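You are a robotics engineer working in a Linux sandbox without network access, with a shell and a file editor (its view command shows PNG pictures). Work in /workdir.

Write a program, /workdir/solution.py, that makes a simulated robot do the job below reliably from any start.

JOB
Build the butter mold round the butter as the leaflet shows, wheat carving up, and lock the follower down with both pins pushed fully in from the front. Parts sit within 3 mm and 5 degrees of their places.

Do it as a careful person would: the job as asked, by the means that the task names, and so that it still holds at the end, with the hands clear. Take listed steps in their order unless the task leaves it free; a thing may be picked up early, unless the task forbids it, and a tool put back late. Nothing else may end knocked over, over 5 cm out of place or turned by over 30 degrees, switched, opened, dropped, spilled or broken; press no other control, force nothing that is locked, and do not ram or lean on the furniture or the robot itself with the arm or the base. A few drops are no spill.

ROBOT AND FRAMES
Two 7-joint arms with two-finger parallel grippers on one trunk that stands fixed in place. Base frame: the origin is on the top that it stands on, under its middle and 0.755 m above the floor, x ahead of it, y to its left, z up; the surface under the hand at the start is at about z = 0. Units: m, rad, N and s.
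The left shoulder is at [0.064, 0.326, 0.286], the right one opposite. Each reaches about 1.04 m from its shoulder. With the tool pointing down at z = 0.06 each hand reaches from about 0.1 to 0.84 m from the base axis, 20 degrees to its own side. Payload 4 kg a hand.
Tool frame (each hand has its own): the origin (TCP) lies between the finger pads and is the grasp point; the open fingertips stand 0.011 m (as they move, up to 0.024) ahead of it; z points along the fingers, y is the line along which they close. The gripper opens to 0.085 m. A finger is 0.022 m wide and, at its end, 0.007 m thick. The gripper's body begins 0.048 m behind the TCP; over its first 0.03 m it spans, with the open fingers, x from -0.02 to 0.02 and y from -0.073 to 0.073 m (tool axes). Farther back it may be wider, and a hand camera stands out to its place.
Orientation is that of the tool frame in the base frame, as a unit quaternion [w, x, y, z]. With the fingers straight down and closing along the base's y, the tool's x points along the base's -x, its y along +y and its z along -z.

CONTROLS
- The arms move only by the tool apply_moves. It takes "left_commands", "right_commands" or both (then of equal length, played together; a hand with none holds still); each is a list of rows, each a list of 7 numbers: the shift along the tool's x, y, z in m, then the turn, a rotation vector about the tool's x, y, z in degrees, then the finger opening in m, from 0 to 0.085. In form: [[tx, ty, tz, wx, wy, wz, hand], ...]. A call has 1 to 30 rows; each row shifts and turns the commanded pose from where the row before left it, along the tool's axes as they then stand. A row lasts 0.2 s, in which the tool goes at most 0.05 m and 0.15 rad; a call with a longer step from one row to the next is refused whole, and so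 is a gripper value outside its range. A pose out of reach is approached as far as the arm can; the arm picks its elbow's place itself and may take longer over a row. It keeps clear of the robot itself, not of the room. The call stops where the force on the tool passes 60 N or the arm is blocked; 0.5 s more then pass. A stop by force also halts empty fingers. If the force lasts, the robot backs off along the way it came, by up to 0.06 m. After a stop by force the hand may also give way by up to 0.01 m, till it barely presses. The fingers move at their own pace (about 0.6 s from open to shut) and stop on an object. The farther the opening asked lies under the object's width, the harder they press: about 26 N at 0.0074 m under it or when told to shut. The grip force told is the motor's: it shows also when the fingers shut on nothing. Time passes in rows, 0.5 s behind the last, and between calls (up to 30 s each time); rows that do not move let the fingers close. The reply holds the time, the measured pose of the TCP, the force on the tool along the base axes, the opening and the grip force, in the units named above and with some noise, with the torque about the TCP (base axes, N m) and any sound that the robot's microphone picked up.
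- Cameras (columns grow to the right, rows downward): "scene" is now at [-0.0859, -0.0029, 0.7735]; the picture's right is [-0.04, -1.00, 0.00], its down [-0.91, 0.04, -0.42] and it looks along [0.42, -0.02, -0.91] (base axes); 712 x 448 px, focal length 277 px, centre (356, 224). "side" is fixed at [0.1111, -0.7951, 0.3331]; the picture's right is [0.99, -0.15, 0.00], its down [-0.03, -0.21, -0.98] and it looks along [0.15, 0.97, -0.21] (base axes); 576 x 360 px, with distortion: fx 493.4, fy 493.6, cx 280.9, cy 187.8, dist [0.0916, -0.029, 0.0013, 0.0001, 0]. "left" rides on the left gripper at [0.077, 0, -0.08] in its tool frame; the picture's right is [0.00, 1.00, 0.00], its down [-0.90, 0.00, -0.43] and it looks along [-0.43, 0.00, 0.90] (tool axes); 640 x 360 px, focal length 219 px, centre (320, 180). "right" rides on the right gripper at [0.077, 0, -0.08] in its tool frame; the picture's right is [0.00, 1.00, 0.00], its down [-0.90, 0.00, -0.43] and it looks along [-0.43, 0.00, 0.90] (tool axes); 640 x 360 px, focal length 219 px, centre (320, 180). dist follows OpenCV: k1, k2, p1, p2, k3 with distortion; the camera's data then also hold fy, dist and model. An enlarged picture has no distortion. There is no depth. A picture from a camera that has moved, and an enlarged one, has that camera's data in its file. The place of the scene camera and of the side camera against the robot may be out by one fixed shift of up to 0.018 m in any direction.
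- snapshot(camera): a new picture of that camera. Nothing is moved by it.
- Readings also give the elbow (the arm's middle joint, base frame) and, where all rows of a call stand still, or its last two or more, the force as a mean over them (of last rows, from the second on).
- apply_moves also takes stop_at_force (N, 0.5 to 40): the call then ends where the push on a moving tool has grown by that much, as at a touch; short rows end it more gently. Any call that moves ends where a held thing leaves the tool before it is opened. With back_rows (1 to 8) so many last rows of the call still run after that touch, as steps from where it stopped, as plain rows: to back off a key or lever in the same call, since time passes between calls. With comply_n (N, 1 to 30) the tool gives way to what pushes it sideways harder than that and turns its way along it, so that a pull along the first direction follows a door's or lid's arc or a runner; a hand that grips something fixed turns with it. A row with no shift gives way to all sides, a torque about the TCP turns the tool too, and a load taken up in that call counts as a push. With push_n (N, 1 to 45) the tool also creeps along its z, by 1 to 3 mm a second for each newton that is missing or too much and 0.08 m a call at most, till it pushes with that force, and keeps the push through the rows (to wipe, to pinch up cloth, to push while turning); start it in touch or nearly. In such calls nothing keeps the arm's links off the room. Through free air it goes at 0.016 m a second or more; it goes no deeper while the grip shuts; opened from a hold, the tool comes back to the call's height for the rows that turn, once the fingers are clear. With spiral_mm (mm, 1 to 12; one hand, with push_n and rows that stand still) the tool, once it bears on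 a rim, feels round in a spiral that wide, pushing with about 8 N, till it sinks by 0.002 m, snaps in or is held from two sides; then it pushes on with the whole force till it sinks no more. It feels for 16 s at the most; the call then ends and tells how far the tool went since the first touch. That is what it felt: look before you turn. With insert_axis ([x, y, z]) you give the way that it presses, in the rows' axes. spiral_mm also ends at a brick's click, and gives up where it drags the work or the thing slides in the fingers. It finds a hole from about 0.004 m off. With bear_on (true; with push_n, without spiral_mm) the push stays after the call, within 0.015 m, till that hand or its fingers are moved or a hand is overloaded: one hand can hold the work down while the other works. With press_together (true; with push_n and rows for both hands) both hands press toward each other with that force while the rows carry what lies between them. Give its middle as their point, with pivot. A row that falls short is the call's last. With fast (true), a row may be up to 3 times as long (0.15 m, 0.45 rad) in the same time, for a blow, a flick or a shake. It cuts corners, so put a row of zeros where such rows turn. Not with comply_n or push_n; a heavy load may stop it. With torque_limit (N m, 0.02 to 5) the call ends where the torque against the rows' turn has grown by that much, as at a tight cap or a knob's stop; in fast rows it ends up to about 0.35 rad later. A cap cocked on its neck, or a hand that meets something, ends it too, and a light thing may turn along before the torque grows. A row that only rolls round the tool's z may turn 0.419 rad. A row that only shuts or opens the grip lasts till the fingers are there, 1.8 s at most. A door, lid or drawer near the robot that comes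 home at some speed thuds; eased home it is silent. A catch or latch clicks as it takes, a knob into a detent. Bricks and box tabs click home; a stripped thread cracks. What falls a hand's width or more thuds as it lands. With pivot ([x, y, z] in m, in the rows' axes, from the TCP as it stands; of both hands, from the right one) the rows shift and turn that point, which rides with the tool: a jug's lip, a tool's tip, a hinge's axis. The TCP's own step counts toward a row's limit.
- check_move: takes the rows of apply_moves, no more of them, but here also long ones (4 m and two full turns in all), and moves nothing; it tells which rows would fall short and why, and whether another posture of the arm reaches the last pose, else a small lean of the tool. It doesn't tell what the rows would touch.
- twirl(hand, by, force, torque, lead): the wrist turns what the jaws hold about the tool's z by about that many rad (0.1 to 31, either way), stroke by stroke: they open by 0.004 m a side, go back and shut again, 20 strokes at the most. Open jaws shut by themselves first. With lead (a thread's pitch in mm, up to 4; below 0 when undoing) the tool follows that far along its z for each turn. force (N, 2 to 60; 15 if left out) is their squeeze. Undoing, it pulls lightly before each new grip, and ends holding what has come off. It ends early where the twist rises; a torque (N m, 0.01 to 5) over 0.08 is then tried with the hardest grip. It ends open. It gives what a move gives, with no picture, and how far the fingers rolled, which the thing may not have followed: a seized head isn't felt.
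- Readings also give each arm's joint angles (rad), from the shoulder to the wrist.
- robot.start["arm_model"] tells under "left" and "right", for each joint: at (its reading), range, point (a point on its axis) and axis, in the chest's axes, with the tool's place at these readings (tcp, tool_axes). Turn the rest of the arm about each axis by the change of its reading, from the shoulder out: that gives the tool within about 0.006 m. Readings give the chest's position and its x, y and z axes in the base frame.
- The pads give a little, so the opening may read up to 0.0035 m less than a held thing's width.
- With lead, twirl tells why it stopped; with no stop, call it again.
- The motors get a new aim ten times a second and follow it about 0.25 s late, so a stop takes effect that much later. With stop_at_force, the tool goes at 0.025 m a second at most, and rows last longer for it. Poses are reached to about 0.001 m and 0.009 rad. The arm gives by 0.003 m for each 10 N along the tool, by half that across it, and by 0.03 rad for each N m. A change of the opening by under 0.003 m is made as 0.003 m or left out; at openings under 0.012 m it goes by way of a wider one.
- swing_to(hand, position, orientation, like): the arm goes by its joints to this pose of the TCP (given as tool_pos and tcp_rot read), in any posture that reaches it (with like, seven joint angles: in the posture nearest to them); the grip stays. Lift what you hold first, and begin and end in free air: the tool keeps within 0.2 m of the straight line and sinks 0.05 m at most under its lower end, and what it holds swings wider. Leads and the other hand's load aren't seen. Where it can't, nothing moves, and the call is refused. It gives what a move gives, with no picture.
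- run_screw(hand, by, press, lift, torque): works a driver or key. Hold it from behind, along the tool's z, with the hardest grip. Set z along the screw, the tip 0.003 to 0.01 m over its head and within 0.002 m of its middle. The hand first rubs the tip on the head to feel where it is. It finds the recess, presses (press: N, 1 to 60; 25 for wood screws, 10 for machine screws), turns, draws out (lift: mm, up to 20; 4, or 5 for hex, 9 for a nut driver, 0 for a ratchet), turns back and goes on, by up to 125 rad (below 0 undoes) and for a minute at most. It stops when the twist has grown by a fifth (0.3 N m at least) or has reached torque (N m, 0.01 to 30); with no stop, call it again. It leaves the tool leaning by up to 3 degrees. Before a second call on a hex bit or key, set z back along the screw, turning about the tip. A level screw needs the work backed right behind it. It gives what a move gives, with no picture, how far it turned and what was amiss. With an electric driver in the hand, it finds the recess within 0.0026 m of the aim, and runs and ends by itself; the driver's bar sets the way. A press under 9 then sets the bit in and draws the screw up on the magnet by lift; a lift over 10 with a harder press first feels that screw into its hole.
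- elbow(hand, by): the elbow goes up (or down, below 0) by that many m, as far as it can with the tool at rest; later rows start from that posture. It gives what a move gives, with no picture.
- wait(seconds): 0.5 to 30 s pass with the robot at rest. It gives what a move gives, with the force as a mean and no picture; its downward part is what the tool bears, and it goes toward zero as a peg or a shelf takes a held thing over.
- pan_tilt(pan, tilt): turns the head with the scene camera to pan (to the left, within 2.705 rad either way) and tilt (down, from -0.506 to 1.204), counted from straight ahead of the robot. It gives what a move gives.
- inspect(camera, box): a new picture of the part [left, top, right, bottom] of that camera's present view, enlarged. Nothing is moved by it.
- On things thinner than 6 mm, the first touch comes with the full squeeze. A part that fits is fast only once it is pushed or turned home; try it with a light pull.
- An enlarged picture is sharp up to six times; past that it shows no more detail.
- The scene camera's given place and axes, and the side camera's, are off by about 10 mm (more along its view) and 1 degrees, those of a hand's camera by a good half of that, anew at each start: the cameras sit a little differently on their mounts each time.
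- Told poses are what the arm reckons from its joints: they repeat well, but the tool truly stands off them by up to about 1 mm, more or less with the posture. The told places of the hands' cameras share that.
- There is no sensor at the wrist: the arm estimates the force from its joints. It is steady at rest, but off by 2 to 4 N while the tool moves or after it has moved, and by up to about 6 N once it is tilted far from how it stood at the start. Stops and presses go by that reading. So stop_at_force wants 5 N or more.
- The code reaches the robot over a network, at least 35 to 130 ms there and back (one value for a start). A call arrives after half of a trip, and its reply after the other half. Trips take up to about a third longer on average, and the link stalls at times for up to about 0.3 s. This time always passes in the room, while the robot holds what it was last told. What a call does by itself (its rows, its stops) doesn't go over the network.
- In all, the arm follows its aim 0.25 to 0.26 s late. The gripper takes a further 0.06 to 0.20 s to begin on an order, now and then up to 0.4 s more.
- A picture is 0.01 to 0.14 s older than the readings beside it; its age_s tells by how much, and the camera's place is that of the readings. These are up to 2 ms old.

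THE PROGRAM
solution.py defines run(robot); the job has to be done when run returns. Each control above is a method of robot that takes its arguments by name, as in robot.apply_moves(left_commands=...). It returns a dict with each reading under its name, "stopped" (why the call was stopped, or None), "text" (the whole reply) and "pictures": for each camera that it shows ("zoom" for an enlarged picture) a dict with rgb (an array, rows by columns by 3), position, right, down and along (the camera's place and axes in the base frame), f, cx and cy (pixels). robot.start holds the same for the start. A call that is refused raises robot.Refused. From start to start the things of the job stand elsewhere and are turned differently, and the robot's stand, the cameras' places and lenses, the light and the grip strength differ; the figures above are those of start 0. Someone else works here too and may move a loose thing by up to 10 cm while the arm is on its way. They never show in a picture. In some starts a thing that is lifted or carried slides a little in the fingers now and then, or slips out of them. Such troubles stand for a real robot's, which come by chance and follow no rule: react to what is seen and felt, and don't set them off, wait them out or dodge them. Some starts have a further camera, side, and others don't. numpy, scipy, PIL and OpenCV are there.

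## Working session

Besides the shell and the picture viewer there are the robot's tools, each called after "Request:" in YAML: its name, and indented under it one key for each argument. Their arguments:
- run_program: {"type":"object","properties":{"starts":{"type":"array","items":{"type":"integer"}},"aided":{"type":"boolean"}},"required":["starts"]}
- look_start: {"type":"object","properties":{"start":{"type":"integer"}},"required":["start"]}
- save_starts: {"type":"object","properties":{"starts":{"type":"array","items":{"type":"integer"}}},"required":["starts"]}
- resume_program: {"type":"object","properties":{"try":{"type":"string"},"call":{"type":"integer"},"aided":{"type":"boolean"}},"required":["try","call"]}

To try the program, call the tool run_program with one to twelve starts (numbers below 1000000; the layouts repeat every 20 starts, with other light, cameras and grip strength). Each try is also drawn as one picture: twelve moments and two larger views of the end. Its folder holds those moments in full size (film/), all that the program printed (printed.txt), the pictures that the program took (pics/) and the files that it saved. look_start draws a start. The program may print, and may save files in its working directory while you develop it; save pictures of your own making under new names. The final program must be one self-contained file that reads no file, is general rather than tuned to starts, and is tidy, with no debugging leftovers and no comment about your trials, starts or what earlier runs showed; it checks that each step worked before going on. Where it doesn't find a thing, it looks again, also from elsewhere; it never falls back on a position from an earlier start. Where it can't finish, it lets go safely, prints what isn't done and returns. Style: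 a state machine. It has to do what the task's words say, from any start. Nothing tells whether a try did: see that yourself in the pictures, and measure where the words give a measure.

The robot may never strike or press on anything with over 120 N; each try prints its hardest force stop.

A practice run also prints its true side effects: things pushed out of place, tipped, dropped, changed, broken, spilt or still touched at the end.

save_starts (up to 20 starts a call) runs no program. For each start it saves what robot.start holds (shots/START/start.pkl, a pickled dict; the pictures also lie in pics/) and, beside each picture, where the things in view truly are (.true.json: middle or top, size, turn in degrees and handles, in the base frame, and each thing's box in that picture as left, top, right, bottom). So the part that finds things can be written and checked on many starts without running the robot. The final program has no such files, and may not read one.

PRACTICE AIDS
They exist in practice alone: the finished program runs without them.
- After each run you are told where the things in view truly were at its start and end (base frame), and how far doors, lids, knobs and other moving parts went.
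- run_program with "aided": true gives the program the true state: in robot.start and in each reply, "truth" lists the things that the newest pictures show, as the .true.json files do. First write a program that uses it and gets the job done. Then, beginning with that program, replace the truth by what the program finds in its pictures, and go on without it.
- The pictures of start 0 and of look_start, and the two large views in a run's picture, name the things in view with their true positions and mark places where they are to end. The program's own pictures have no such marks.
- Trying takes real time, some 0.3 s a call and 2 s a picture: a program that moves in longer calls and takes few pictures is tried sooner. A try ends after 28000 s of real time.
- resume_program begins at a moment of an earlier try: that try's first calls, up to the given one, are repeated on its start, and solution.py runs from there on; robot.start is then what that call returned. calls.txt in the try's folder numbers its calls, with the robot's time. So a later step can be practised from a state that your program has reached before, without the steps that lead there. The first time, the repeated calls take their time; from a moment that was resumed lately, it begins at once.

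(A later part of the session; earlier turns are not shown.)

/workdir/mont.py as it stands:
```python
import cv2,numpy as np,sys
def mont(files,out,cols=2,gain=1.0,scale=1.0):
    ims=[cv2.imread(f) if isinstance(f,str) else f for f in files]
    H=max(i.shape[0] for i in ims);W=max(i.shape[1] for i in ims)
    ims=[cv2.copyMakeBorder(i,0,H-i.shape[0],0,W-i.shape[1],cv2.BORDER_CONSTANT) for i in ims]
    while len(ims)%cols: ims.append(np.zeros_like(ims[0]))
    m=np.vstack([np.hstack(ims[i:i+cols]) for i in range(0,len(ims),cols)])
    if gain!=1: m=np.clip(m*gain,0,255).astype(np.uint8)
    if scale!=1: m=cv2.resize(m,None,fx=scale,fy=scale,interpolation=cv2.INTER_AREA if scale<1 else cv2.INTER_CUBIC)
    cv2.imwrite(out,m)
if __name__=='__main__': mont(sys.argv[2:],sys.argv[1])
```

```bash
cd /workdir; cat src/c_kit.py src/d_robot.py src/z_dev.py
```

```text
# ---------------------------------------------------------------- the kit and the leaflet's steps

BOARD_TOP, SLAB_TOP = 12 * MM, 38 * MM


@dataclass(eq=False)
class Rest:
    """A way to lie on level ground: the poses over the ground, and the outline at its height."""
    poses: list
    plan: list
    top: float


@dataclass(eq=False)
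class Kind:
    """A kind of part. Its origin is the middle of its underside (of a pin: of its axis), x along its length."""
    name: str
    shape: Shape
    tint: tuple
    rests: list
    width: float = 0.0          # where it is gripped
    squeeze: float = 0.0        # the opening asked for to hold it
    tips: float = 0.0           # the height of the fingertips on it
    offsets: tuple = (0,)       # where along its length it may be gripped, mm
    hover: float = 0.0          # how far over its place it is lined up
    press: float = 0.0          # how far past its place it is lowered, to feel the seat


def upright(length, width, top):
    return Rest([np.eye(4)], [(0, length, width)], top * MM)


SLAB = Kind('slab', SLAB_SHAPE, None, [Rest([shift(z=26 * MM)], [(0, 132, 210), (0, 55, 101)], 26 * MM)])
BLOCK = Kind('wheat block', BLOCK_SHAPE, (0.32, 0.38), [upright(100, 54, 12)], width=0.054, tips=0.002,
             offsets=(0, 12, -12, 24, -24, 33, -33), hover=0.016, press=0.003)
SHORT = Kind('end wall', SHORT_SHAPE, (0.50, 0.28), [upright(108, 12, 68)], width=0.012, tips=0.036,
             hover=0.018, press=0.003)
LONG = Kind('side wall', LONG_SHAPE, (0.20, 0.25), [upright(180, 12, 68)], width=0.012, tips=0.042,
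            offsets=(0, 20, -20), hover=0.076, press=0.003)
BUTTER = Kind('butter', BUTTER_SHAPE, (0.13, 0.46), [upright(93, 48, 20)], width=0.050, squeeze=0.047, tips=0.003,
              offsets=(0, 10, -10, 20, -20), hover=0.056, press=-0.0005)
FOLLOWER = Kind('follower', FOLLOWER_SHAPE, (0.50, 0.28), [upright(101, 55, 10)], width=0.024, tips=0.024,
                hover=0.034, press=-0.0005)
PIN = Kind('pin', PIN_SHAPE, (0.20, 0.50), [Rest([shift(z=0.014)], [(-44, 20, 16), (10, 88, 6)], 0.014)],
           width=0.016, tips=-0.009, offsets=(-50,), hover=0.045)


@dataclass(eq=False)
class Step:
    """A part and its place, in the axes of the slab's top (x away from the robot)."""
    name: str
    kind: Kind
    place: np.ndarray


ACROSS = turn('z', 90)
STEPS = [
    Step('the wheat block', BLOCK, ACROSS),
    Step('the right end wall', SHORT, shift(0, -0.057, -0.008)),
    Step('the left end wall', SHORT, shift(0, 0.057, -0.008)),
    Step('the butter', BUTTER, shift(z=0.012) @ ACROSS),
    Step('the back wall', LONG, shift(0.034, 0, -0.008) @ ACROSS),
    Step('the front wall', LONG, shift(-0.034, 0, -0.008) @ ACROSS),
    Step('the follower', FOLLOWER, shift(z=0.034) @ ACROSS),
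    Step('the left pin', PIN, shift(-0.006, 0.031, 0.049)),
    Step('the right pin', PIN, shift(-0.006, -0.031, 0.049)),
]
PIN_TRAVEL = 0.094      # from the tip just before the front wall to the head against it


# ---------------------------------------------------------------- the robot

OPEN = 0.085
WRIST = 0.31            # from the TCP back to the wrist
FRONT_LANE = 0.20       # sideways travel keeps this far ahead of the trunk


def fingertip(opening):
    """How far the fingertips stand ahead of the TCP."""
    return np.sqrt(0.0575 ** 2 - (opening / 2 - 0.0057) ** 2) - 0.0335


def finger_boxes(opening):
    tip, pad = fingertip(opening) / MM, opening / 2 / MM
    half = [(-11, 11, pad, pad + 8, tip - 12, tip), (-11, 11, pad, pad + 13, tip - 40, tip - 8),
            (-14, 14, pad, pad + 22, tip - 58, tip - 36), (-8, 8, pad, pad + 33, tip - 62, tip - 42),
            (-8, 8, pad, pad / 2 + 53, tip - 80, tip - 58), (-8, 8, 10, 69, -95, tip - 75),
            (-20, 20, 0, pad + 14, -85, tip - 45)]
    return box_grid([box for side in half for box in mirrored(side, 1)])


def hand_boxes(opening):
    body_and_camera = box_grid([(-40, 40, -43, 43, -310, -85), (40, 100, -46, 46, -115, -78)])
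    return np.vstack([finger_boxes(opening), body_and_camera])


def heading(tool):
    """The tool's turn about the vertical, in degrees."""
    r = tool[:3, :3] @ DOWN[:3, :3].T
    return np.degrees(np.arctan2(r[1, 0] - r[0, 1], r[0, 0] + r[1, 1]))


def route(start, end, height):
    """Waypoints from one pose to another: up to a height, across in front of the trunk, and down."""
    high = [at_height(pose, max(height, pose[2, 3])) for pose in (start, end)]
    ahead = [shift(x=max(0.0, FRONT_LANE - pose[0, 3])) @ pose for pose in high]
    return [high[0], *ahead, high[1], end]


class Camera:
    """A camera, with what has been learnt of its mount and its colour cast."""

    def __init__(self, rig, name):
        self.rig, self.name, self.mount, self.grey = rig, name, np.eye(4), (0.0, 0.1)
        self.whole = View(rig.robot.start['pictures'][name])

    def pose(self):
        return self.whole.pose

    def covers(self):
        return [(arm.pose, (finger_boxes if arm.name == self.name else hand_boxes)(arm.width)) for arm in self.rig.arms]

    def look(self, points=None):
        """A new picture; enlarged, where points are given, so that it just holds them."""
        size = np.array(self.whole.image.shape[1::-1])
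        share = 1.0
        if points is not None:
            pixels = np.clip(self.whole.pixels(apply(inv(self.pose() @ self.mount), points)), 0, size)
            share = max(0.2, ((np.ptp(pixels, axis=0) + 12) / size).max())
        if share > 0.8:
            picture = self.rig.robot.snapshot(camera=self.name)['pictures'][self.name]
        else:
            corner = np.clip((pixels.min(0) + pixels.max(0) - share * size) / 2, 0, (1 - share) * size)
            box = [int(round(v)) for v in (*corner, *(corner + share * size))]
            picture = self.rig.robot.inspect(camera=self.name, box=box)['pictures']['zoom']
        return View(picture, self.mount, self.covers(), self.grey)

    def learn_grey(self, slab, views):
        """Take the colour cast from the grey slab."""
        points = apply(slab, SLAB_SHAPE.core)
        colours = np.vstack([view.sample(view.project(points))[view.shows(points)] for view in views])
        self.grey = np.median(tint_of(colours), axis=0)
        for view in views:
            view.grey = self.grey


class HandCamera(Camera):
    def __init__(self, arm):
        super().__init__(arm.rig, arm.name)
        self.arm, self.on_tool = arm, inv(arm.pose) @ self.whole.pose

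    def pose(self):
        return self.arm.pose @ self.on_tool

    def facing(self, eye, target):
        """The tool's pose that has this camera at the eye, under the hand, looking at the target."""
        along = unit(np.subtract(target, eye))
        right = unit(np.cross([0, 0, 1], along))
        return frame(eye, np.stack([right, np.cross(along, right), along], 1)) @ inv(self.on_tool)


class Arm:
    """Moves one arm through poses in the base frame. `aim` follows the robot's commanded pose."""

    def __init__(self, rig, name):
        self.rig, self.name, self.side = rig, name, 1 if name == 'left' else -1
        self.shoulder = np.array([0.06, 0.33 * self.side, 0.286])
        self.aim, self.opening = self.pose, OPEN
        self.camera = HandCamera(self)
        self.parking = self.camera.facing((0.31, 0.57 * self.side, 0.36), (0.27, 0, 0))

    def read(self, key):
        return self.rig.readings[f'{self.name}_{key}']

    @property
    def pose(self):
        return frame(self.read('tool_pos'), Rotation.from_quat(np.roll(self.read('tcp_rot'), -1)).as_matrix())

    @property
    def width(self):
        return self.read('width')

    def azimuth(self, tool):
        x, y, _ = apply(tool, [0, 0, -WRIST]) - self.shoulder
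        return np.degrees(np.arctan2(y, x))

    def winding(self, tool, near=165):
        """The tool's heading, counted so that the last joint can follow it."""
        middle = self.azimuth(tool) + self.side * near
        return middle + (heading(tool) - middle + 180) % 360 - 180

    def ease(self, tool):
        """1 for a pose well within reach, 0 for one at its edge."""
        stretch = np.linalg.norm(apply(tool, [0, 0, -WRIST]) - self.shoulder)
        wound = self.side * (self.winding(tool) - self.azimuth(tool))
        return min((stretch - 0.245) / 0.05, (0.73 - stretch) / 0.1, (wound - 10) / 40, (345 - wound) / 40, 1)

    def path(self, targets, step, twist_step):
        poses = [self.aim]
        start = self.winding(self.aim, 180 - np.degrees(self.read('joint angles')[6]))
        for target in targets:
            origin, end = poses[-1], self.winding(target)
            upright_a, upright_b = (turn('z', -yaw) @ frame(rotation=pose[:3, :3])
                                    for yaw, pose in ((start, origin), (end, target)))
            lean, run = untwist(inv(upright_a) @ upright_b), target[:3, 3] - origin[:3, 3]
            angle = np.radians(abs(end - start)) + np.linalg.norm(lean)
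            count = int(np.ceil(max(np.linalg.norm(run) / step, angle / twist_step) - 1e-6))
            poses += [shift(*origin[:3, 3] + t * run) @ turn('z', start + t * (end - start)) @ upright_a @ twist(t * lean)
                      for t in np.linspace(0, 1, count + 1)[1:]]
            start = end
        return poses

    def rows(self, poses):
        steps = [untwist(inv(a) @ b) for a, b in zip(poses, poses[1:])]
        return [[*map(float, step[:3]), *map(float, np.degrees(step[3:])), self.opening] for step in steps]

    def reaches(self, *targets):
        poses = self.path(targets, 0.4, 0.8)
        try:
            reply = self.rig.robot.check_move(**{f'{self.name}_commands': self.rows([*poses, poses[-1]])})
        except self.rig.robot.Refused:
            return False
        return 'fall short' not in reply['text']

    def command(self, rows, **options):
        self.rig.readings = self.rig.robot.apply_moves(**{f'{self.name}_commands': rows}, **options)
        return self.rig.readings['stopped']

    def move(self, *targets, opening=None, step=0.035, guard=None):
        """Go through the targets; with a guard (N), only up to a touch. Tells whether it got there."""
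        if opening is not None:
            self.opening = float(opening)
        poses = self.path(targets, step, 0.14)
        rows = self.rows([*poses, poses[-1]])
        for first in range(0, len(rows), 30):
            if self.command(rows[first:first + 30], **({'stop_at_force': guard} if guard else {})):
                self.aim = self.pose
                return False
        distance, angle = apart(poses[-1], self.pose)
        arrived = distance < 2 * MM and angle < 1.2
        if guard:
            self.aim = poses[-1]
        else:
            self.aim = poses[-1] @ twist(0.4 * untwist(inv(poses[-1]) @ self.pose)) if arrived else self.pose
        return arrived

    def travel(self, *targets, **options):
        """Move through free air, and once more to the last target if the arm ends beside it."""
        return self.move(*targets, **options) or (
            not self.rig.readings['stopped'] and apart(self.aim, targets[-1])[0] < 0.02 and self.move(targets[-1]))

    def grip(self, opening):
        self.opening = float(opening)
        self.command(self.rows([self.aim, self.aim]))

    def park(self, height):
        """Stand aside with the open hand, in the posture from which the whole board is in reach."""
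        if apart(self.pose, self.parking)[0] > 5 * MM:
            self.move(*route(self.aim, self.parking, height))
        joints = self.read('joint angles')
        if joints[1] < 0 or joints[5] < 0 or apart(self.pose, self.parking)[0] > 5 * MM:
            if self.pose[2, 3] < 0.24:
                self.move(at_height(self.aim, 0.26))
            self.rig.readings = self.rig.robot.swing_to(
                hand=self.name, position=self.parking[:3, 3].tolist(), like=[-1.0, 0.5, 0.0, 1.3, 0.0, 1.5, 0.0],
                orientation=np.roll(Rotation.from_matrix(self.parking[:3, :3]).as_quat(), 1).tolist())
            self.aim = self.pose
        if self.opening != OPEN:
            self.grip(OPEN)


class Rig:
    def __init__(self, robot):
        self.robot, self.readings = robot, robot.start
        self.arms = [Arm(self, 'left'), Arm(self, 'right')]
        self.scene = Camera(self, 'scene')

    def other(self, arm):
        return self.arms[arm is self.arms[0]]

    def turn_head(self, pan, tilt):
        self.readings = self.robot.pan_tilt(pan=pan, tilt=tilt)
        self.scene.whole = View(self.robot.snapshot(camera='scene')['pictures']['scene'])


# ---- development logging
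import pickle, time, os
np.set_printoptions(precision=1, suppress=True, linewidth=220)
K6 = np.array([1e3, 1e3, 1e3, 57.296, 57.296, 57.296])
LOG = open('log.txt', 'w', buffering=1); TRUTH = {}; COUNT = [0]
def log(*a): print(*a, file=LOG)
KEY = {'wheat': BLOCK, 'short': SHORT, 'long': LONG, 'worked': BUTTER, 'follower': FOLLOWER, 'pin': PIN, 'slab': SLAB}
class Spy:
    def __init__(s, robot): s.robot = robot; s.start = robot.start; s.Refused = robot.Refused; s.n = 0; s.last = {}
    def __getattr__(s, name):
        def call(**kw):
            s.n += 1
            try: r = getattr(s.robot, name)(**kw)
            except s.Refused as e: log('    REFUSED', name, e); raise
            if name == 'check_move' and 'fall short' in r['text']: log('    check:', r['text'][:150])
            if r.get('stopped'): log(f'    #{s.n} {name} stopped:', r['stopped'][:95])
            if name == 'swing_to': log('    swing', kw['hand'], s.last.get(kw['hand'] + '_joint angles'), '->', r[kw['hand'] + '_joint angles'])
            if 'clock' in r:
                s.last = r
                ex = [l for l in r['text'].split('\n') if not l.startswith(('stopped', 'left', 'right', 'chest', 'head', 'clock'))]
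                if ex: log(f'    #{s.n} text', str(ex)[:200])
            if r.get('truth') and r.get('pictures'):
                t = r['truth']; t = t['things'] if isinstance(t, dict) else t
                for k, kind in KEY.items():
                    new = [u for u in t if k in u['name']]
                    if new: TRUTH[kind] = new
            return r
        return call
def versus(kind, pose):
    if kind not in TRUTH: return ''
    b = kind.shape.corners; c = apply(pose, (b.min(0) + b.max(0)) / 2)
    if kind is SLAB: c = c + [0, 0, 0.003]
    t = min(TRUTH[kind], key=lambda t: np.linalg.norm(t['centre'] - c))
    return f"err {(c - t['centre']) * 1000} (true yaw {t['yaw']} tilt {t['tilt']})"
def ptxt(pose):
    e = Rotation.from_matrix(pose[:3, :3]).as_euler('ZYX', degrees=True)
    return f'{pose[:3, 3] * 1000} {e}'
def pack(v): return dict(png=cv2.imencode('.png', v.raw)[1], pose=v.pose, f=v.f, centre=v.centre, covers=v.covers, grey=v.grey)
_vinit = View.__init__
def vinit(s, picture, *a, **k): _vinit(s, picture, *a, **k); s.raw = picture['rgb']
View.__init__ = vinit
_best = best_fit
def best_fit(kind, guesses, views, doubt, reach, solids=()):
    import sys
    who = sys._getframe(1).f_code.co_name; sure, pose = _best(kind, guesses, views, doubt, reach, solids)
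    if who != 'search' and (who != 'still_there' or sure < 0.65):
        COUNT[0] += 1
        log(f'    [{COUNT[0]}] {who} {kind.name} {sure:.2f}', [round(float(belief(kind.shape, kind.tint, pose, [v], solids)), 2) for v in views] if len(views) > 1 else '', ptxt(pose), versus(kind, pose))
        if who not in ('measure_slab', 'still_there') or sure < 0.6:
            pickle.dump(dict(kind=kind.name, guesses=guesses, views=[pack(v) for v in views], doubt=doubt, reach=reach, solids=solids, pose=pose, truth=TRUTH.get(kind)), open(f'fit{COUNT[0]}.pkl', 'wb'))
    return sure, pose
_search = search
def search(kind, view, middle, extent, *a, **k):
    found = _search(kind, view, middle, extent, *a, **k)
    if kind is not SLAB or not found or found[0][0] < 0.75:
        log('    search', kind.name, extent[0], [(round(float(s), 2), *(p[:3, 3] * 1000).round().astype(int).tolist()) for s, p in found[:4]])
    return found
_move = Arm.move
def move(s, *t, **k):
    ok = _move(s, *t, **k)
    if not ok or k.get('guard'): log('    move', s.name, ok, 'off', (s.pose[:3, 3] - t[-1][:3, 3]) * 1000, round(apart(s.pose, t[-1])[1], 1), s.read('force'), s.read('joint angles') if not k.get('guard') else '')
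    return ok
Arm.move = move
def run(robot):
    spy = Spy(robot); job = Job(spy); t0 = time.time(); trail = []
    for name in STATES:
        def wrap(f=getattr(job, name), name=name):
            trail.append(name)
            log(f"{name} #{spy.n} t={job.rig.readings['clock']} real={time.time() - t0:.0f}", job.step.name if job.step and name == 'find_part' else '',
                job.grasp.name if name == 'approach' else '', (ptxt(job.part.pose), versus(job.part.kind, job.part.pose)) if name == 'take' else '',
                (job.grasp.arm.width, job.grasp.arm.read('gripper_force')) if name in ('carry', 'insert', 'dropped') else '')
            return f()
        setattr(job, name, wrap)
    globals().get('RESUME', lambda job: None)(job)
    job.run()
    for c in (job.rig.scene, *(a.camera for a in job.rig.arms)): log(c.name, untwist(c.mount) * K6, np.array(c.grey) * 100)
    for s, p in job.placed.items(): log(s.name, untwist(inv(nearest_twin(s.kind, s.place, p)) @ p) * K6)
    print({n: trail.count(n) for n in ('find_part', 'approach', 'carry', 'dropped', 'put_back', 'push_pin')}, round(time.time() - t0))
STATES = [n for n in 'prepare find_slab find_part plan_grasp approach take carry dropped insert put_back let_go check push_pin finish turn_over'.split() if hasattr(Job, n)]
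```

```bash
cd /workdir; sed -n 1,300p src/e_job.py
```

```text
# ---------------------------------------------------------------- finding things

WORK_MIDDLE, WORK_EXTENT = (0.28, 0.0), (0.22, 0.47)
SURE = 0.5              # the belief from which a thing counts as seen
LOOSE = spread(8, 8, 8, 6, 6, 6)
FIXED = np.zeros(6)


@dataclass(eq=False)
class Part:
    kind: Kind
    pose: np.ndarray

    @property
    def solid(self):
        return self.pose, self.kind.shape.bulk

    @property
    def corners(self):
        return apply(self.pose, self.kind.shape.corners)

    @property
    def middle(self):
        return self.corners.mean(0)


def around(points, margin):
    """The corners of a box that holds the points with a margin."""
    return cloud(np.stack([points.min(0) - margin, points.max(0) + margin], -1)[None], 10.0)


def levelled(pose, height):
    """The pose set upright at a height, with its x turned away from the robot."""
    yaw = np.degrees(np.arctan2(pose[1, 0], pose[0, 0]))
    return shift(*pose[:2, 3], height) @ turn('z', (yaw + 90) % 180 - 90)


def best_fit(kind, guesses, views, doubt, reach, solids=()):
    """Fit a part from each guess; gives the belief and the pose of the best fit."""
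    poses = [fit(kind.shape, guess, views, doubt, reach, solids) for guess in guesses]
    return max(((belief(kind.shape, kind.tint, pose, views, solids), pose) for pose in poses), key=lambda found: found[0])


def search(kind, view, middle, extent, grounds, solids=(), count=5):
    """Parts of a kind lying around a middle, on one of the ground heights: (belief, pose), the surest first."""
    found = []
    for ground, rest in itertools.product(grounds, kind.rests):
        for place in spot(view, rest.plan, ground + rest.top, kind.tint, middle, extent, count):
            guesses = [place @ shift(z=ground) @ pose for pose in rest.poses]
            sure, pose = best_fit(kind, guesses, [view], LOOSE, 6 * MM, solids)
            if sure > SURE and np.mean([clearance(point[None], solids) < 0 for point in apply(pose, kind.shape.core[::9])]) < 0.2:
                found.append((sure, pose))
    return sorted(found, key=lambda item: -item[0])


def hand_eye(views, sightings):
    """A camera's correction on its mount, and the slab's pose, from the slab as seen in each view."""
    def unpack(values):
        return twist(values[:6]), levelled(sightings[0], SLAB_TOP) @ twist([*values[6:8], 0, 0, 0, values[8]])

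    def misses(values):
        mount, slab = unpack(values)
        seen = [untwist(inv(slab) @ view.pose @ mount @ inv(view.pose) @ pose) for view, pose in zip(views, sightings)]
        return np.r_[np.ravel(seen / spread(1, 1, 1, 1, 1, 0.5)), values[:6] / spread(6, 6, 12, 1, 1, 1)]

    return unpack(least_squares(misses, np.zeros(9), loss='soft_l1').x)


# ---------------------------------------------------------------- the job

@dataclass(eq=False)
class Grasp:
    arm: Arm
    variant: np.ndarray     # the turn of the part that leaves its look unchanged, under which it is taken
    hold: np.ndarray        # the tool's pose in the part's axes
    place: np.ndarray       # where the part is let go, in the slab's axes
    name: tuple             # tells this way of taking the part from the others


class GiveUp(Exception):
    pass


class Job:
    """The state machine: each state is a method that returns the next state."""

    TRIES = 8

    def __init__(self, robot):
        self.rig = Rig(robot)
        self.slab = None            # the pose of the slab's top
        self.placed = {}            # the steps done: their parts' poses in the slab's axes
        self.loose = []             # the parts known to lie about
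        self.mistaken = []          # what looked like a part from afar only
        self.step = self.part = self.grasp = self.holding = None
        self.tries, self.failed_grasps = 0, []

    def run(self):
        state = self.prepare
        try:
            while state:
                state = state()
        except (GiveUp, self.rig.robot.Refused) as reason:
            self.give_up(reason)

    # ------------------------------------------------------------ what is where

    def parts(self):
        """Everything known to stand there, but for the part at hand."""
        built = [Part(step.kind, self.slab @ pose) for step, pose in self.placed.items()]
        return [Part(SLAB, self.slab), *built, *(part for part in self.loose if part is not self.part)]

    def solids(self):
        return [part.solid for part in self.parts()]

    def obstacles(self):
        """The solids, and a fence before the leaflet and what stands beside it."""
        return [*self.solids(), (shift(self.slab[0, 3]), box_grid([(280, 600, -800, 800, 0, 400)]))]

    def skyline(self, start, end, margin=0.13):
        """The height of the tallest thing near the way from one pose to another."""
        way = np.linspace(start[:2, 3], end[:2, 3], 20)
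        corners = np.vstack([part.corners for part in [*self.parts(), *self.loose]])
        near = np.linalg.norm(corners[:, None, :2] - way, axis=-1).min(1) < margin
        return corners[near, 2].max(initial=SLAB_TOP)

    def way(self, start, end, hanging=0.025):
        """Waypoints over everything, for a tool with something hanging that far below it."""
        return route(start, end, self.skyline(start, end) + hanging + 0.03)

    def park(self, *arms):
        for arm in arms:
            arm.park(self.skyline(arm.aim, arm.parking) + 0.06 if self.slab is not None else 0.3)

    def work_area(self):
        return around(np.array([[*WORK_MIDDLE, 0.04]]), np.array([*WORK_EXTENT, 0.04]))

    def other_views(self):
        """Pictures from elsewhere, for when the scene camera doesn't show a thing."""
        yield self.rig.scene.look()
        for arm in self.rig.arms:
            for x, y in ((0.26, 0.26), (0.30, 0.05), (0.24, -0.16)):
                tool = shift(x, y * arm.side, 0.24) @ turn('z', 180) @ DOWN
                if arm.reaches(*route(arm.aim, tool, 0.24)) and arm.travel(*route(arm.aim, tool, 0.24)):
                    yield arm.camera.look()
            self.park(arm)

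    def measure_slab(self, view):
        """Follow the slab, which stands loose, in a picture of the working hand. Tells whether it was seen."""
        solids = self.solids()[1:] + ([self.part.solid] if self.part else [])
        sure, pose = best_fit(SLAB, [self.slab], [view], spread(3, 3, 0.7, 0.1, 0.1, 1), 5 * MM, solids)
        if sure > SURE:
            self.slab = pose
        return sure > SURE

    def align(self, view):
        """Correct a picture's pose by the slab in it. Tells whether the slab is where it was."""
        solids = self.solids()[1:] + ([self.part.solid] if self.part else [])
        fit(SLAB_SHAPE, self.slab, [view], FIXED, 4 * MM, solids, mount_doubt=spread(2, 2, 2, 0.15, 0.15, 0.15))
        return support(SLAB_SHAPE, self.slab, [view], solids) > SURE

    def both_views(self, arm):
        """The mold and the part at hand, seen by the working hand and from the side by the other."""
        own = arm.camera.look()
        self.measure_slab(own)
        side = self.rig.other(arm).camera.look(np.vstack([Part(SLAB, self.slab).corners, around(self.part.corners, 0.01)]))
        return [own, side] if self.align(side) else [own]

    def watch(self, arm):
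        """Bring a hand to where its camera looks at the mold from the side."""
        middle = self.slab[:3, 3] + [-0.03 if self.step.kind is PIN else 0, 0, 0.05]
        for x, y, z in ((0.12, 0.33, 0.23), (0.16, 0.38, 0.25), (0.06, 0.40, 0.27)):
            tool = arm.camera.facing(middle + [x, y * arm.side, z], middle)
            if apart(arm.aim, tool)[0] < 0.02 or (arm.reaches(tool) and arm.travel(tool)):
                return

    # ------------------------------------------------------------ states: getting ready

    def prepare(self):
        self.rig.turn_head(0.0, 1.13)
        self.park(*self.rig.arms)
        return self.find_slab

    def find_slab(self):
        scene_view = self.rig.scene.look(self.work_area())
        for view in itertools.chain([scene_view], self.other_views()):
            found = search(SLAB, view, WORK_MIDDLE, WORK_EXTENT, [BOARD_TOP])
            if found:
                self.slab = levelled(found[0][1], SLAB_TOP)
                break
        else:
            raise GiveUp('the slab was not found')
        for arm in self.rig.arms:
            self.park(self.rig.other(arm))
            if not any(self.calibrate(arm) for _ in range(3)):
                raise GiveUp(f'the {arm.name} camera does not show the slab')
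        self.park(*self.rig.arms)
        self.calibrate_scene()
        return self.next_step

    def calibrate(self, arm):
        """Learn how a hand's camera sits, by looking at the slab from all sides."""
        arm.camera.mount, views, sightings = np.eye(4), [], []
        ahead = arm.azimuth(self.slab @ DOWN) + 180 * arm.side
        for y, z, yaw in ((0.06, 0.19, 0), (0, 0.19, 130), (0, 0.16, 45), (0, 0.19, -45), (0, 0.16, -130), (-0.06, 0.18, 0)):
            tool = shift(self.slab[0, 3], self.slab[1, 3] + y * arm.side, z) @ turn('z', ahead + yaw * arm.side) @ DOWN
            arm.travel(*route(arm.aim, tool, z))
            view = arm.camera.look()
            found = search(SLAB, view, self.slab[:3, 3], (0.06, 0.06), [BOARD_TOP], count=3)
            if found:
                pose = found[0][1]
                views.append(view)
                sightings.append(pose if (inv(levelled(pose, 0)) @ pose)[0, 0] > 0 else pose @ HALF_TURN)
                self.slab = levelled(pose, SLAB_TOP)
        if len(views) < 4:
            return False
        mount, slab = hand_eye(views, sightings)
        told = views[0].pose
        for view in views:
            view.pose = view.pose @ mount
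        self.slab = fit(SLAB_SHAPE, slab, views, spread(3, 3, 0, 0, 0, 1), 3 * MM, mount_doubt=spread(3, 3, 3, 0.5, 0.5, 0.5))
        arm.camera.mount = inv(told) @ views[0].pose
        arm.camera.learn_grey(self.slab, views)
        return support(SLAB_SHAPE, self.slab, views) > 0.7

    def calibrate_scene(self):
        view = self.rig.scene.look(self.work_area())
        told = view.pose
        for _, pose in search(SLAB, view, self.slab[:3, 3], (0.06, 0.06), [BOARD_TOP])[:1]:
            view.pose = shift(*self.slab[:3, 3] - pose[:3, 3]) @ told
            fit(SLAB_SHAPE, self.slab, [view], FIXED, 4 * MM, mount_doubt=spread(12, 12, 15, 0.8, 0.8, 0.8))
            self.rig.scene.mount = inv(told) @ view.pose
            self.rig.scene.learn_grey(self.slab, [view])

    # ------------------------------------------------------------ states: fetching a part

    def next_step(self):
        self.step = next((step for step in STEPS if step not in self.placed), None)
        self.part, self.tries, self.failed_grasps = None, 0, []
        return self.find_part if self.step else self.finish

    def find_part(self):
        self.tries += 1
        if self.tries > self.TRIES:
            raise GiveUp(f'{self.step.name} could not be put in')
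        self.park(*self.rig.arms)
        self.part = None
        view = self.rig.scene.look(self.work_area())
        self.loose = [part for part in self.loose if self.still_there(part, view)]
        for kind in dict.fromkeys(step.kind for step in STEPS if step.kind is not PIN or self.step.kind is PIN):
            self.take_stock(kind, view, [BOARD_TOP])
        views = itertools.chain([view], self.other_views())
        while not any(part.kind is self.step.kind for part in self.loose):
            view = next(views, None)
            if view is None:
                raise GiveUp(f'{self.step.name} was not found')
            self.take_stock(self.step.kind, view, [BOARD_TOP, 0.0, SLAB_TOP])
        self.park(*self.rig.arms)
        self.part = next(part for part in self.loose if part.kind is self.step.kind)
        return self.plan_grasp

    def still_there(self, part, view):
        solids = [other.solid for other in self.parts() if other is not part]
        if view.shows(apply(part.pose, part.kind.shape.core), solids).mean() < 0.4:
            return True
        sure, pose = best_fit(part.kind, [part.pose], [view], spread(4, 4, 2, 1, 1, 2), 4 * MM, solids)
        return sure > SURE and apart(pose, part.pose)[0] < 7 * MM

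    def take_stock(self, kind, view, grounds):
        """Add the parts of a kind that a picture shows and that aren't known yet."""
        def missing():
            wanted = sum(step.kind is kind and step not in self.placed for step in STEPS)
            return wanted > sum(part.kind is kind for part in self.loose)

        if missing():
            for _, pose in search(kind, view, WORK_MIDDLE, WORK_EXTENT, grounds, self.solids(), count=8):
                part = Part(kind, pose)
                known = [other for other in self.loose + self.mistaken if other.kind is kind]
                if missing() and not any(clearance(part.middle[None], [other.solid]) < 8 * MM for other in known):
                    self.loose.append(part)

    def grasps(self):
        """The ways to take the part at hand and put it in its place, with their costs."""
        kind, place = self.step.kind, self.step.place
        if kind is PIN:
            self.part.pose = rolled_level(self.part.pose)
            variants = [(turn('x', roll), abs(roll) * 0.015) for roll in (0, 25, -25)]
            turns = [(lean, yaw, abs(lean) * 0.015 + (yaw == 0) * 0.4) for lean in (0, 20, 35, 45, -20) for yaw in (180, 0)]
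        else:
            variants = [(np.eye(4), 0), (HALF_TURN, 0)]
            turns = [(lean, yaw, abs(lean) * 0.03 + yaw * 0.002) for lean in (0, 20, -20, 35, -35)
                     for yaw in ((0, 90) if kind is FOLLOWER else (0,)) if not (lean and yaw)]
        obstacles, hand = self.obstacles(), cloud(hand_boxes(kind.width + 0.010), 0.008)
        for offset, (lean, yaw, turn_cost) in itertools.product(kind.offsets, turns):
            lowest = kind.tips + 0.011 * abs(np.sin(np.radians(lean)))
            hold = (shift(offset * MM, 0, lowest) @ turn('y', lean) @ turn('z', yaw)
                    @ shift(z=fingertip(kind.width)) @ DOWN)
            points = apply(hold, hand)
```

```bash
cd /workdir; sed -n 300,570p src/e_job.py; cat t0.py
```

```text
            points = apply(hold, hand)
            if kind is PIN:
                places = [shift(-short * MM) @ place for short in range(8, 20, 2)]
                places = [pose for pose in places if clearance(apply(self.slab @ pose, points), obstacles) > 1.5 * MM][:1]
            else:
                places = [place, place @ HALF_TURN]
            places = [(pose, clearance(apply(self.slab @ pose, points), obstacles)) for pose in places]
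            for v, (variant, variant_cost) in enumerate(variants):
                source = self.part.pose @ variant
                taking = clearance(apply(source, points), obstacles)
                for (pose, putting), arm in itertools.product(places, self.rig.arms):
                    room, tools = min(taking, putting), (source @ hold, self.slab @ pose @ hold)
                    ease = min(arm.ease(shift(z=z) @ tool) for tool in tools for z in (0, 0.08))
                    if room > -1 * MM and ease > -0.4:
                        cost = (turn_cost + variant_cost + abs(offset) * 0.01 - 250 * min(room, 4 * MM) - ease
                                + 0.001 * abs(arm.winding(tools[0]) - arm.winding(tools[1])))
                        yield cost, Grasp(arm, variant, hold, pose, (arm.name, offset, lean, yaw, v))

    def plan_grasp(self):
        options = sorted(self.grasps(), key=lambda option: option[0] + 0.7 * self.failed_grasps.count(option[1].name))
        for _, self.grasp in options[:25]:
            arm, tool = self.grasp.arm, self.taking()
            there = self.way(arm.aim, self.viewpoint()) + [at_height(tool, self.viewpoint()[2, 3]), tool]
            if arm.reaches(*there, *self.carrying(tool), *self.lining_up()):
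                return self.approach
        self.loose.remove(self.part)
        return self.find_part

    def taking(self):
        return self.part.pose @ self.grasp.variant @ self.grasp.hold

    def viewpoint(self):
        """A pose for a first look at the part at hand, from a little to the side."""
        tool = self.taking()
        over = at_height(tool, max(self.skyline(tool, tool) + 0.055, tool[2, 3] + 0.09))
        aside = [shift(*0.05 * side * unit(tool[:3, 1] * [1, 1, 0])) @ over for side in (1, -1)]
        return max(aside, key=lambda pose: self.grasp.arm.ease(pose) + 8 * min(pose[0, 3], 0.25) - 2 * abs(pose[1, 3]))

    def lining_up(self):
        """The tool's poses with the part lined up before its place, and in its place."""
        end = self.slab @ self.grasp.place @ self.grasp.hold
        if self.step.kind is PIN:
            return [self.slab @ shift(-PIN_TRAVEL) @ self.step.place @ self.grasp.hold, end]
        return [shift(z=self.step.kind.hover) @ end, end]

    def carrying(self, start):
        """Waypoints for carrying the part from a pose to well over its place."""
        end = shift(z=0.045 if self.step.kind is PIN else 0.03) @ self.lining_up()[0]
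        hanging = end[2, 3] - apply(end @ inv(self.grasp.hold), self.step.kind.shape.corners)[:, 2].min()
        return self.way(start, end, max(hanging, 0.025))

    def approach(self):
        """Look at the part from two sides on the way down to it."""
        arm, part, kind = self.grasp.arm, self.part, self.step.kind
        if not arm.travel(*self.way(arm.aim, self.viewpoint()), opening=kind.width + 0.010):
            return self.grasp_failed()
        solids, planned = self.solids(), part.pose
        first = arm.camera.look(around(part.corners, 0.03))
        sure, pose = best_fit(kind, [planned], [first], LOOSE, 8 * MM, solids)
        ground = min(max(part.corners[:, 2].min(), 0.0), SLAB_TOP)
        found = search(kind, first, part.middle, (0.02, 0.02), [BOARD_TOP if abs(ground - BOARD_TOP) < 0.01 else ground], solids, 3)
        if found and found[0][0] > sure + 0.03:
            sure, pose = found[0][0], nearest_twin(kind, found[0][1], planned)
        if sure < SURE:
            return self.part_missing()
        part.pose = rolled_level(pose) if kind is PIN else pose
        if apart(part.pose, planned)[0] > 0.02 or apart(part.pose, planned)[1] > 25:
            return self.find_part
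        lift = part.corners[:, 2].max() + 0.008 - apply(self.taking(), [0, 0, fingertip(arm.opening)])[2]
        over = self.taking() @ inv(self.grasp.hold) @ shift(z=max(lift, 0.02)) @ self.grasp.hold
        if not arm.travel(at_height(over, max(arm.aim[2, 3], over[2, 3])), over, step=0.02):
            return self.grasp_failed()
        second = arm.camera.look(around(part.corners, 0.012))
        pose = fit(kind.shape, part.pose, [first, second], LOOSE, 4 * MM, solids)
        if belief(kind.shape, kind.tint, pose, [second], solids) < SURE:
            self.loose.remove(part)
            return self.find_part
        part.pose = rolled_level(pose) if kind is PIN else pose
        return self.take

    def part_missing(self):
        self.loose.remove(self.part)
        self.mistaken.append(self.part)
        return self.find_part

    def grasp_failed(self):
        self.failed_grasps.append(self.grasp.name)
        return self.find_part

    def take(self):
        arm, part, kind = self.grasp.arm, self.part, self.step.kind
        tool = self.taking()
        over = tool @ inv(self.grasp.hold) @ shift(z=arm.aim[2, 3] - tool[2, 3]) @ self.grasp.hold
        if clearance(apply(tool, cloud(hand_boxes(arm.opening), 0.008)), self.obstacles()) < -1.5 * MM:
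            return self.find_part
        if not arm.move(over, tool, step=0.005, guard=7):
            arm.move(over)
            return self.grasp_failed()
        sure, pose = best_fit(kind, [part.pose], [arm.camera.look()], spread(4, 4, 1, 1, 1, 3), 5 * MM, self.solids())
        if sure < 0.7 * SURE or apart(pose, part.pose)[0] > 4 * MM:
            arm.move(over)
            self.loose.remove(part)
            return self.find_part
        arm.grip(kind.squeeze)
        if not self.holds():
            arm.grip(kind.width + 0.010)
            arm.move(over)
            return self.grasp_failed()
        self.loose.remove(part)
        self.holding, self.mistaken = tool, []
        return self.carry

    def holds(self):
        arm = self.grasp.arm
        return abs(arm.width - self.step.kind.width) < 4 * MM and arm.read('gripper_force') > 1.5

    # ------------------------------------------------------------ states: putting it in

    def carry(self):
        arm = self.grasp.arm
        if arm.move(shift(z=0.015) @ arm.aim, step=0.008):
            arm.travel(*self.carrying(arm.aim))
        if not self.holds():
            return self.dropped
        self.watch(self.rig.other(arm))
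        return self.insert

    def dropped(self):
        print(f'{self.step.name} slipped out of the fingers; looking for it')
        self.holding = None
        self.grasp.arm.move(shift(z=0.03) @ self.grasp.arm.aim)
        return self.find_part

    def measure_hold(self):
        """See how the part sits in the fingers, where it may have slid. Tells whether it was seen."""
        arm, kind = self.grasp.arm, self.step.kind
        self.part.pose = arm.pose @ inv(self.grasp.hold)
        views = self.both_views(arm)
        guesses = [shift(z=-slide * MM) @ self.part.pose for slide in range(-4, 29, 4)]
        doubt = {PIN: spread(3, 1, 4, 0, 5, 1), FOLLOWER: spread(2, 2, 4, 4, 4, 4)}.get(kind, spread(3, 0.5, 4, 0.5, 4, 0.5))
        sure, pose = best_fit(kind, guesses, views, doubt, 4 * MM, self.solids())
        if sure > SURE:
            self.part.pose, self.grasp.hold = pose, inv(pose) @ arm.pose
        return sure > SURE

    def insert(self):
        arm, kind = self.grasp.arm, self.step.kind
        for attempt in range(5):
            if not self.holds():
                return self.dropped
            if not self.measure_hold():
                arm.travel(shift(z=0.01) @ arm.aim)
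                continue
            start, end = self.lining_up()
            if attempt == 0 or apart(arm.aim, start)[0] > 4 * MM:
                arm.travel(at_height(start, max(start[2, 3], arm.aim[2, 3])), start, step=0.015)
                if not (self.holds() and self.measure_hold()):
                    continue
                start, end = self.lining_up()
            first_bit = shift(*0.003 * unit(end[:3, 3] - start[:3, 3])) @ start
            arm.move(first_bit, shift(z=-kind.press) @ end, step=0.005, guard=7)
            if apart(arm.pose, end)[0] < 2.5 * MM or not self.holds():
                return self.let_go
            arm.travel(start, step=0.01)
        return self.put_back

    def put_back(self):
        """Return the part to where it was taken, to take it anew."""
        arm = self.grasp.arm
        self.failed_grasps.append(self.grasp.name)
        arm.travel(*self.way(arm.aim, shift(z=0.04) @ self.holding, 0.09))
        arm.move(self.holding, step=0.005, guard=7)
        arm.grip(self.step.kind.width + 0.010)
        self.holding = None
        return self.find_part

    def let_go(self):
        arm, kind = self.grasp.arm, self.step.kind
        self.part.pose = arm.pose @ inv(self.grasp.hold)
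        arm.grip(kind.width + 0.010)
        self.holding = None
        if kind is PIN:
            arm.move(self.slab @ shift(-0.022) @ inv(self.slab) @ arm.aim, step=0.01)
        arm.move(shift(z=0.02) @ arm.aim, step=0.008)
        arm.move(at_height(arm.aim, max(arm.aim[2, 3], self.skyline(arm.aim, arm.aim, 0.08) + 0.05, 0.16)))
        return self.check

    def check(self):
        """See whether the part that was let go sits in its place."""
        kind, place = self.step.kind, self.step.place
        views = self.both_views(self.grasp.arm)
        goal = nearest_twin(kind, self.slab @ place, self.part.pose)
        if kind is PIN:
            guesses = [goal @ shift(-out * MM) for out in range(0, 29, 4)]
            sure, pose = best_fit(kind, guesses, views, spread(4, 1, 1, 0, 1, 1), 3 * MM, self.solids())
        else:
            guesses = [self.part.pose, *(shift(z=high * MM) @ goal for high in (0, 4, 8))]
            sure, pose = best_fit(kind, guesses, views, spread(3, 3, 3, 3, 3, 3), 4 * MM, self.solids())
        if sure < SURE:
            return self.find_part
        self.part.pose = pose
        distance, angle = apart(goal, pose)
        if kind is PIN and (inv(goal) @ pose)[0, 3] < -1.2 * MM:
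            return self.push_pin
        if distance > 2.5 * MM or angle > 4:
            self.loose.append(self.part)
            return self.find_part
        self.placed[self.step] = inv(self.slab) @ pose
        return self.next_step

    def push_pin(self):
        """Push the pin home with the side of the shut fingers."""
        self.tries += 1
        if self.tries > self.TRIES:
            raise GiveUp(f'{self.step.name} does not go fully in')
        home = self.slab @ self.step.place
        out = (inv(home) @ self.part.pose)[0, 3]
        worker = self.grasp.arm
        for arm, yaw in itertools.product((worker, self.rig.other(worker)), (180, 0)):
            if arm is not self.grasp.arm:
                self.park(worker, arm)
                self.grasp.arm = arm
            fingers = shift(-0.054 - 0.011, 0, fingertip(0.0) - 0.007) @ turn('z', yaw) @ DOWN
            behind, end = home @ shift(out - 0.010) @ fingers, home @ shift(1.2 * MM) @ fingers
            over = at_height(behind, 0.17)
            there = self.way(arm.aim, over) if arm is not worker else [at_height(arm.aim, 0.17), over]
            if arm.reaches(*there, behind, end):
                arm.travel(*there, opening=0.0)
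                if arm.travel(behind, step=0.02):
                    arm.move(end, step=0.002, guard=7)
                arm.move(behind, over, step=0.02)
                arm.grip(0.05)
                self.watch(self.rig.other(arm))
                return self.check
        raise GiveUp(f'{self.step.name} is out of reach for pushing')

    # ------------------------------------------------------------ states: ending

    def finish(self):
        self.park(*self.rig.arms)
        print('The mold is built and both pins are in.')

    def give_up(self, reason):
        try:
            if self.holding is not None:
                self.put_back()
            self.park(*self.rig.arms)
        except self.rig.robot.Refused:
            print('The arms could not be moved aside.')
        print(f'Stopped: {reason}. Not done:', ', '.join(step.name for step in STEPS if step not in self.placed))


def rolled_level(pose):
    """The pose of a round thing, rolled about its x so that its y lies level."""
    return pose @ turn('x', np.degrees(np.arctan2(-pose[2, 1], pose[2, 2])))


def nearest_twin(kind, pose, other):
    """Of the poses under which a part looks the same, the one nearest to another."""
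    return pose if kind is PIN else min((pose, pose @ HALF_TURN), key=lambda twin: apart(twin, other)[1])


def run(robot):
    Job(robot).run()
import pickle,glob,json,sys,time
for f in ('a_geom','b_vision'): exec(compile(open(f'/workdir/src/{f}.py').read(),f,'exec'))
from mont import mont
np.set_printoptions(precision=2,suppress=True,linewidth=200)
K6=np.array([1e3,1e3,1e3,57.296,57.296,57.296])
def tip(w): return 0.024-0.0575+np.sqrt(0.0575**2-(w/2-0.0057)**2)
def hand_boxes(w):
    t=tip(w)*1000; h=w*500
    half=[(-11,11,h,h+8,t-12,t),(-11,11,h,h+12,t-40,t-8),(-14,14,h,h+22,t-58,t-36),(-8,8,h,h+33,t-62,t-42),(-8,8,h,(h+33+69)/2+2,t-80,t-58),(-8,8,10,69,-95,t-75),(-20,20,0,h+14,-85,t-45)]
    return box_grid([b for x in half for b in mirrored(x,1)])
CAM=frame((0.077,0,-0.08),np.array([[0,1,0],[-0.9026,0,-0.4305],[-0.4305,0,0.9026]]).T)
def hview(pic,mount=np.eye(4),w=0.085):
    v=View(pic); T=v.pose@inv(CAM); return View(pic,mount,[(T,hand_boxes(w))])
def draw(view,items,k=1,gain=1.3,solids=()):
    im=cv2.resize(np.clip(view.image[...,::-1]*255*gain,0,255).astype(np.uint8),None,fx=k,fy=k,interpolation=cv2.INTER_CUBIC)
    for shape,T in items:
        P,_,_=view.outline(shape,T,solids)
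        for u in view.project(apply(T,P)): cv2.circle(im,tuple(np.round((u+0.5)*k-0.5).astype(int).tolist()),1 if k>1 else 0,(0,255,0),-1)
    return im
SH={'wheat':BLOCK_SHAPE,'short':SHORT_SHAPE,'long':LONG_SHAPE,'worked':BUTTER_SHAPE,'follower':FOLLOWER_SHAPE,'pin':PIN_SHAPE,'slab':SLAB_SHAPE}
def key(t): return next((k for k in SH if k in t['name']),None)
def tpose(t):
    T=shift(*t['centre']); k=key(t)
    if k=='pin': return T@turn('z',t['yaw']+90)
    if k=='slab': return at_height(T,0.038)@turn('z',t['yaw']+90)
    if 5<t['tilt']<20: T=T@turn('y',-t['tilt'])
    return T@turn('z',t['yaw'])@shift(z=-t['size'][2]/2)
```

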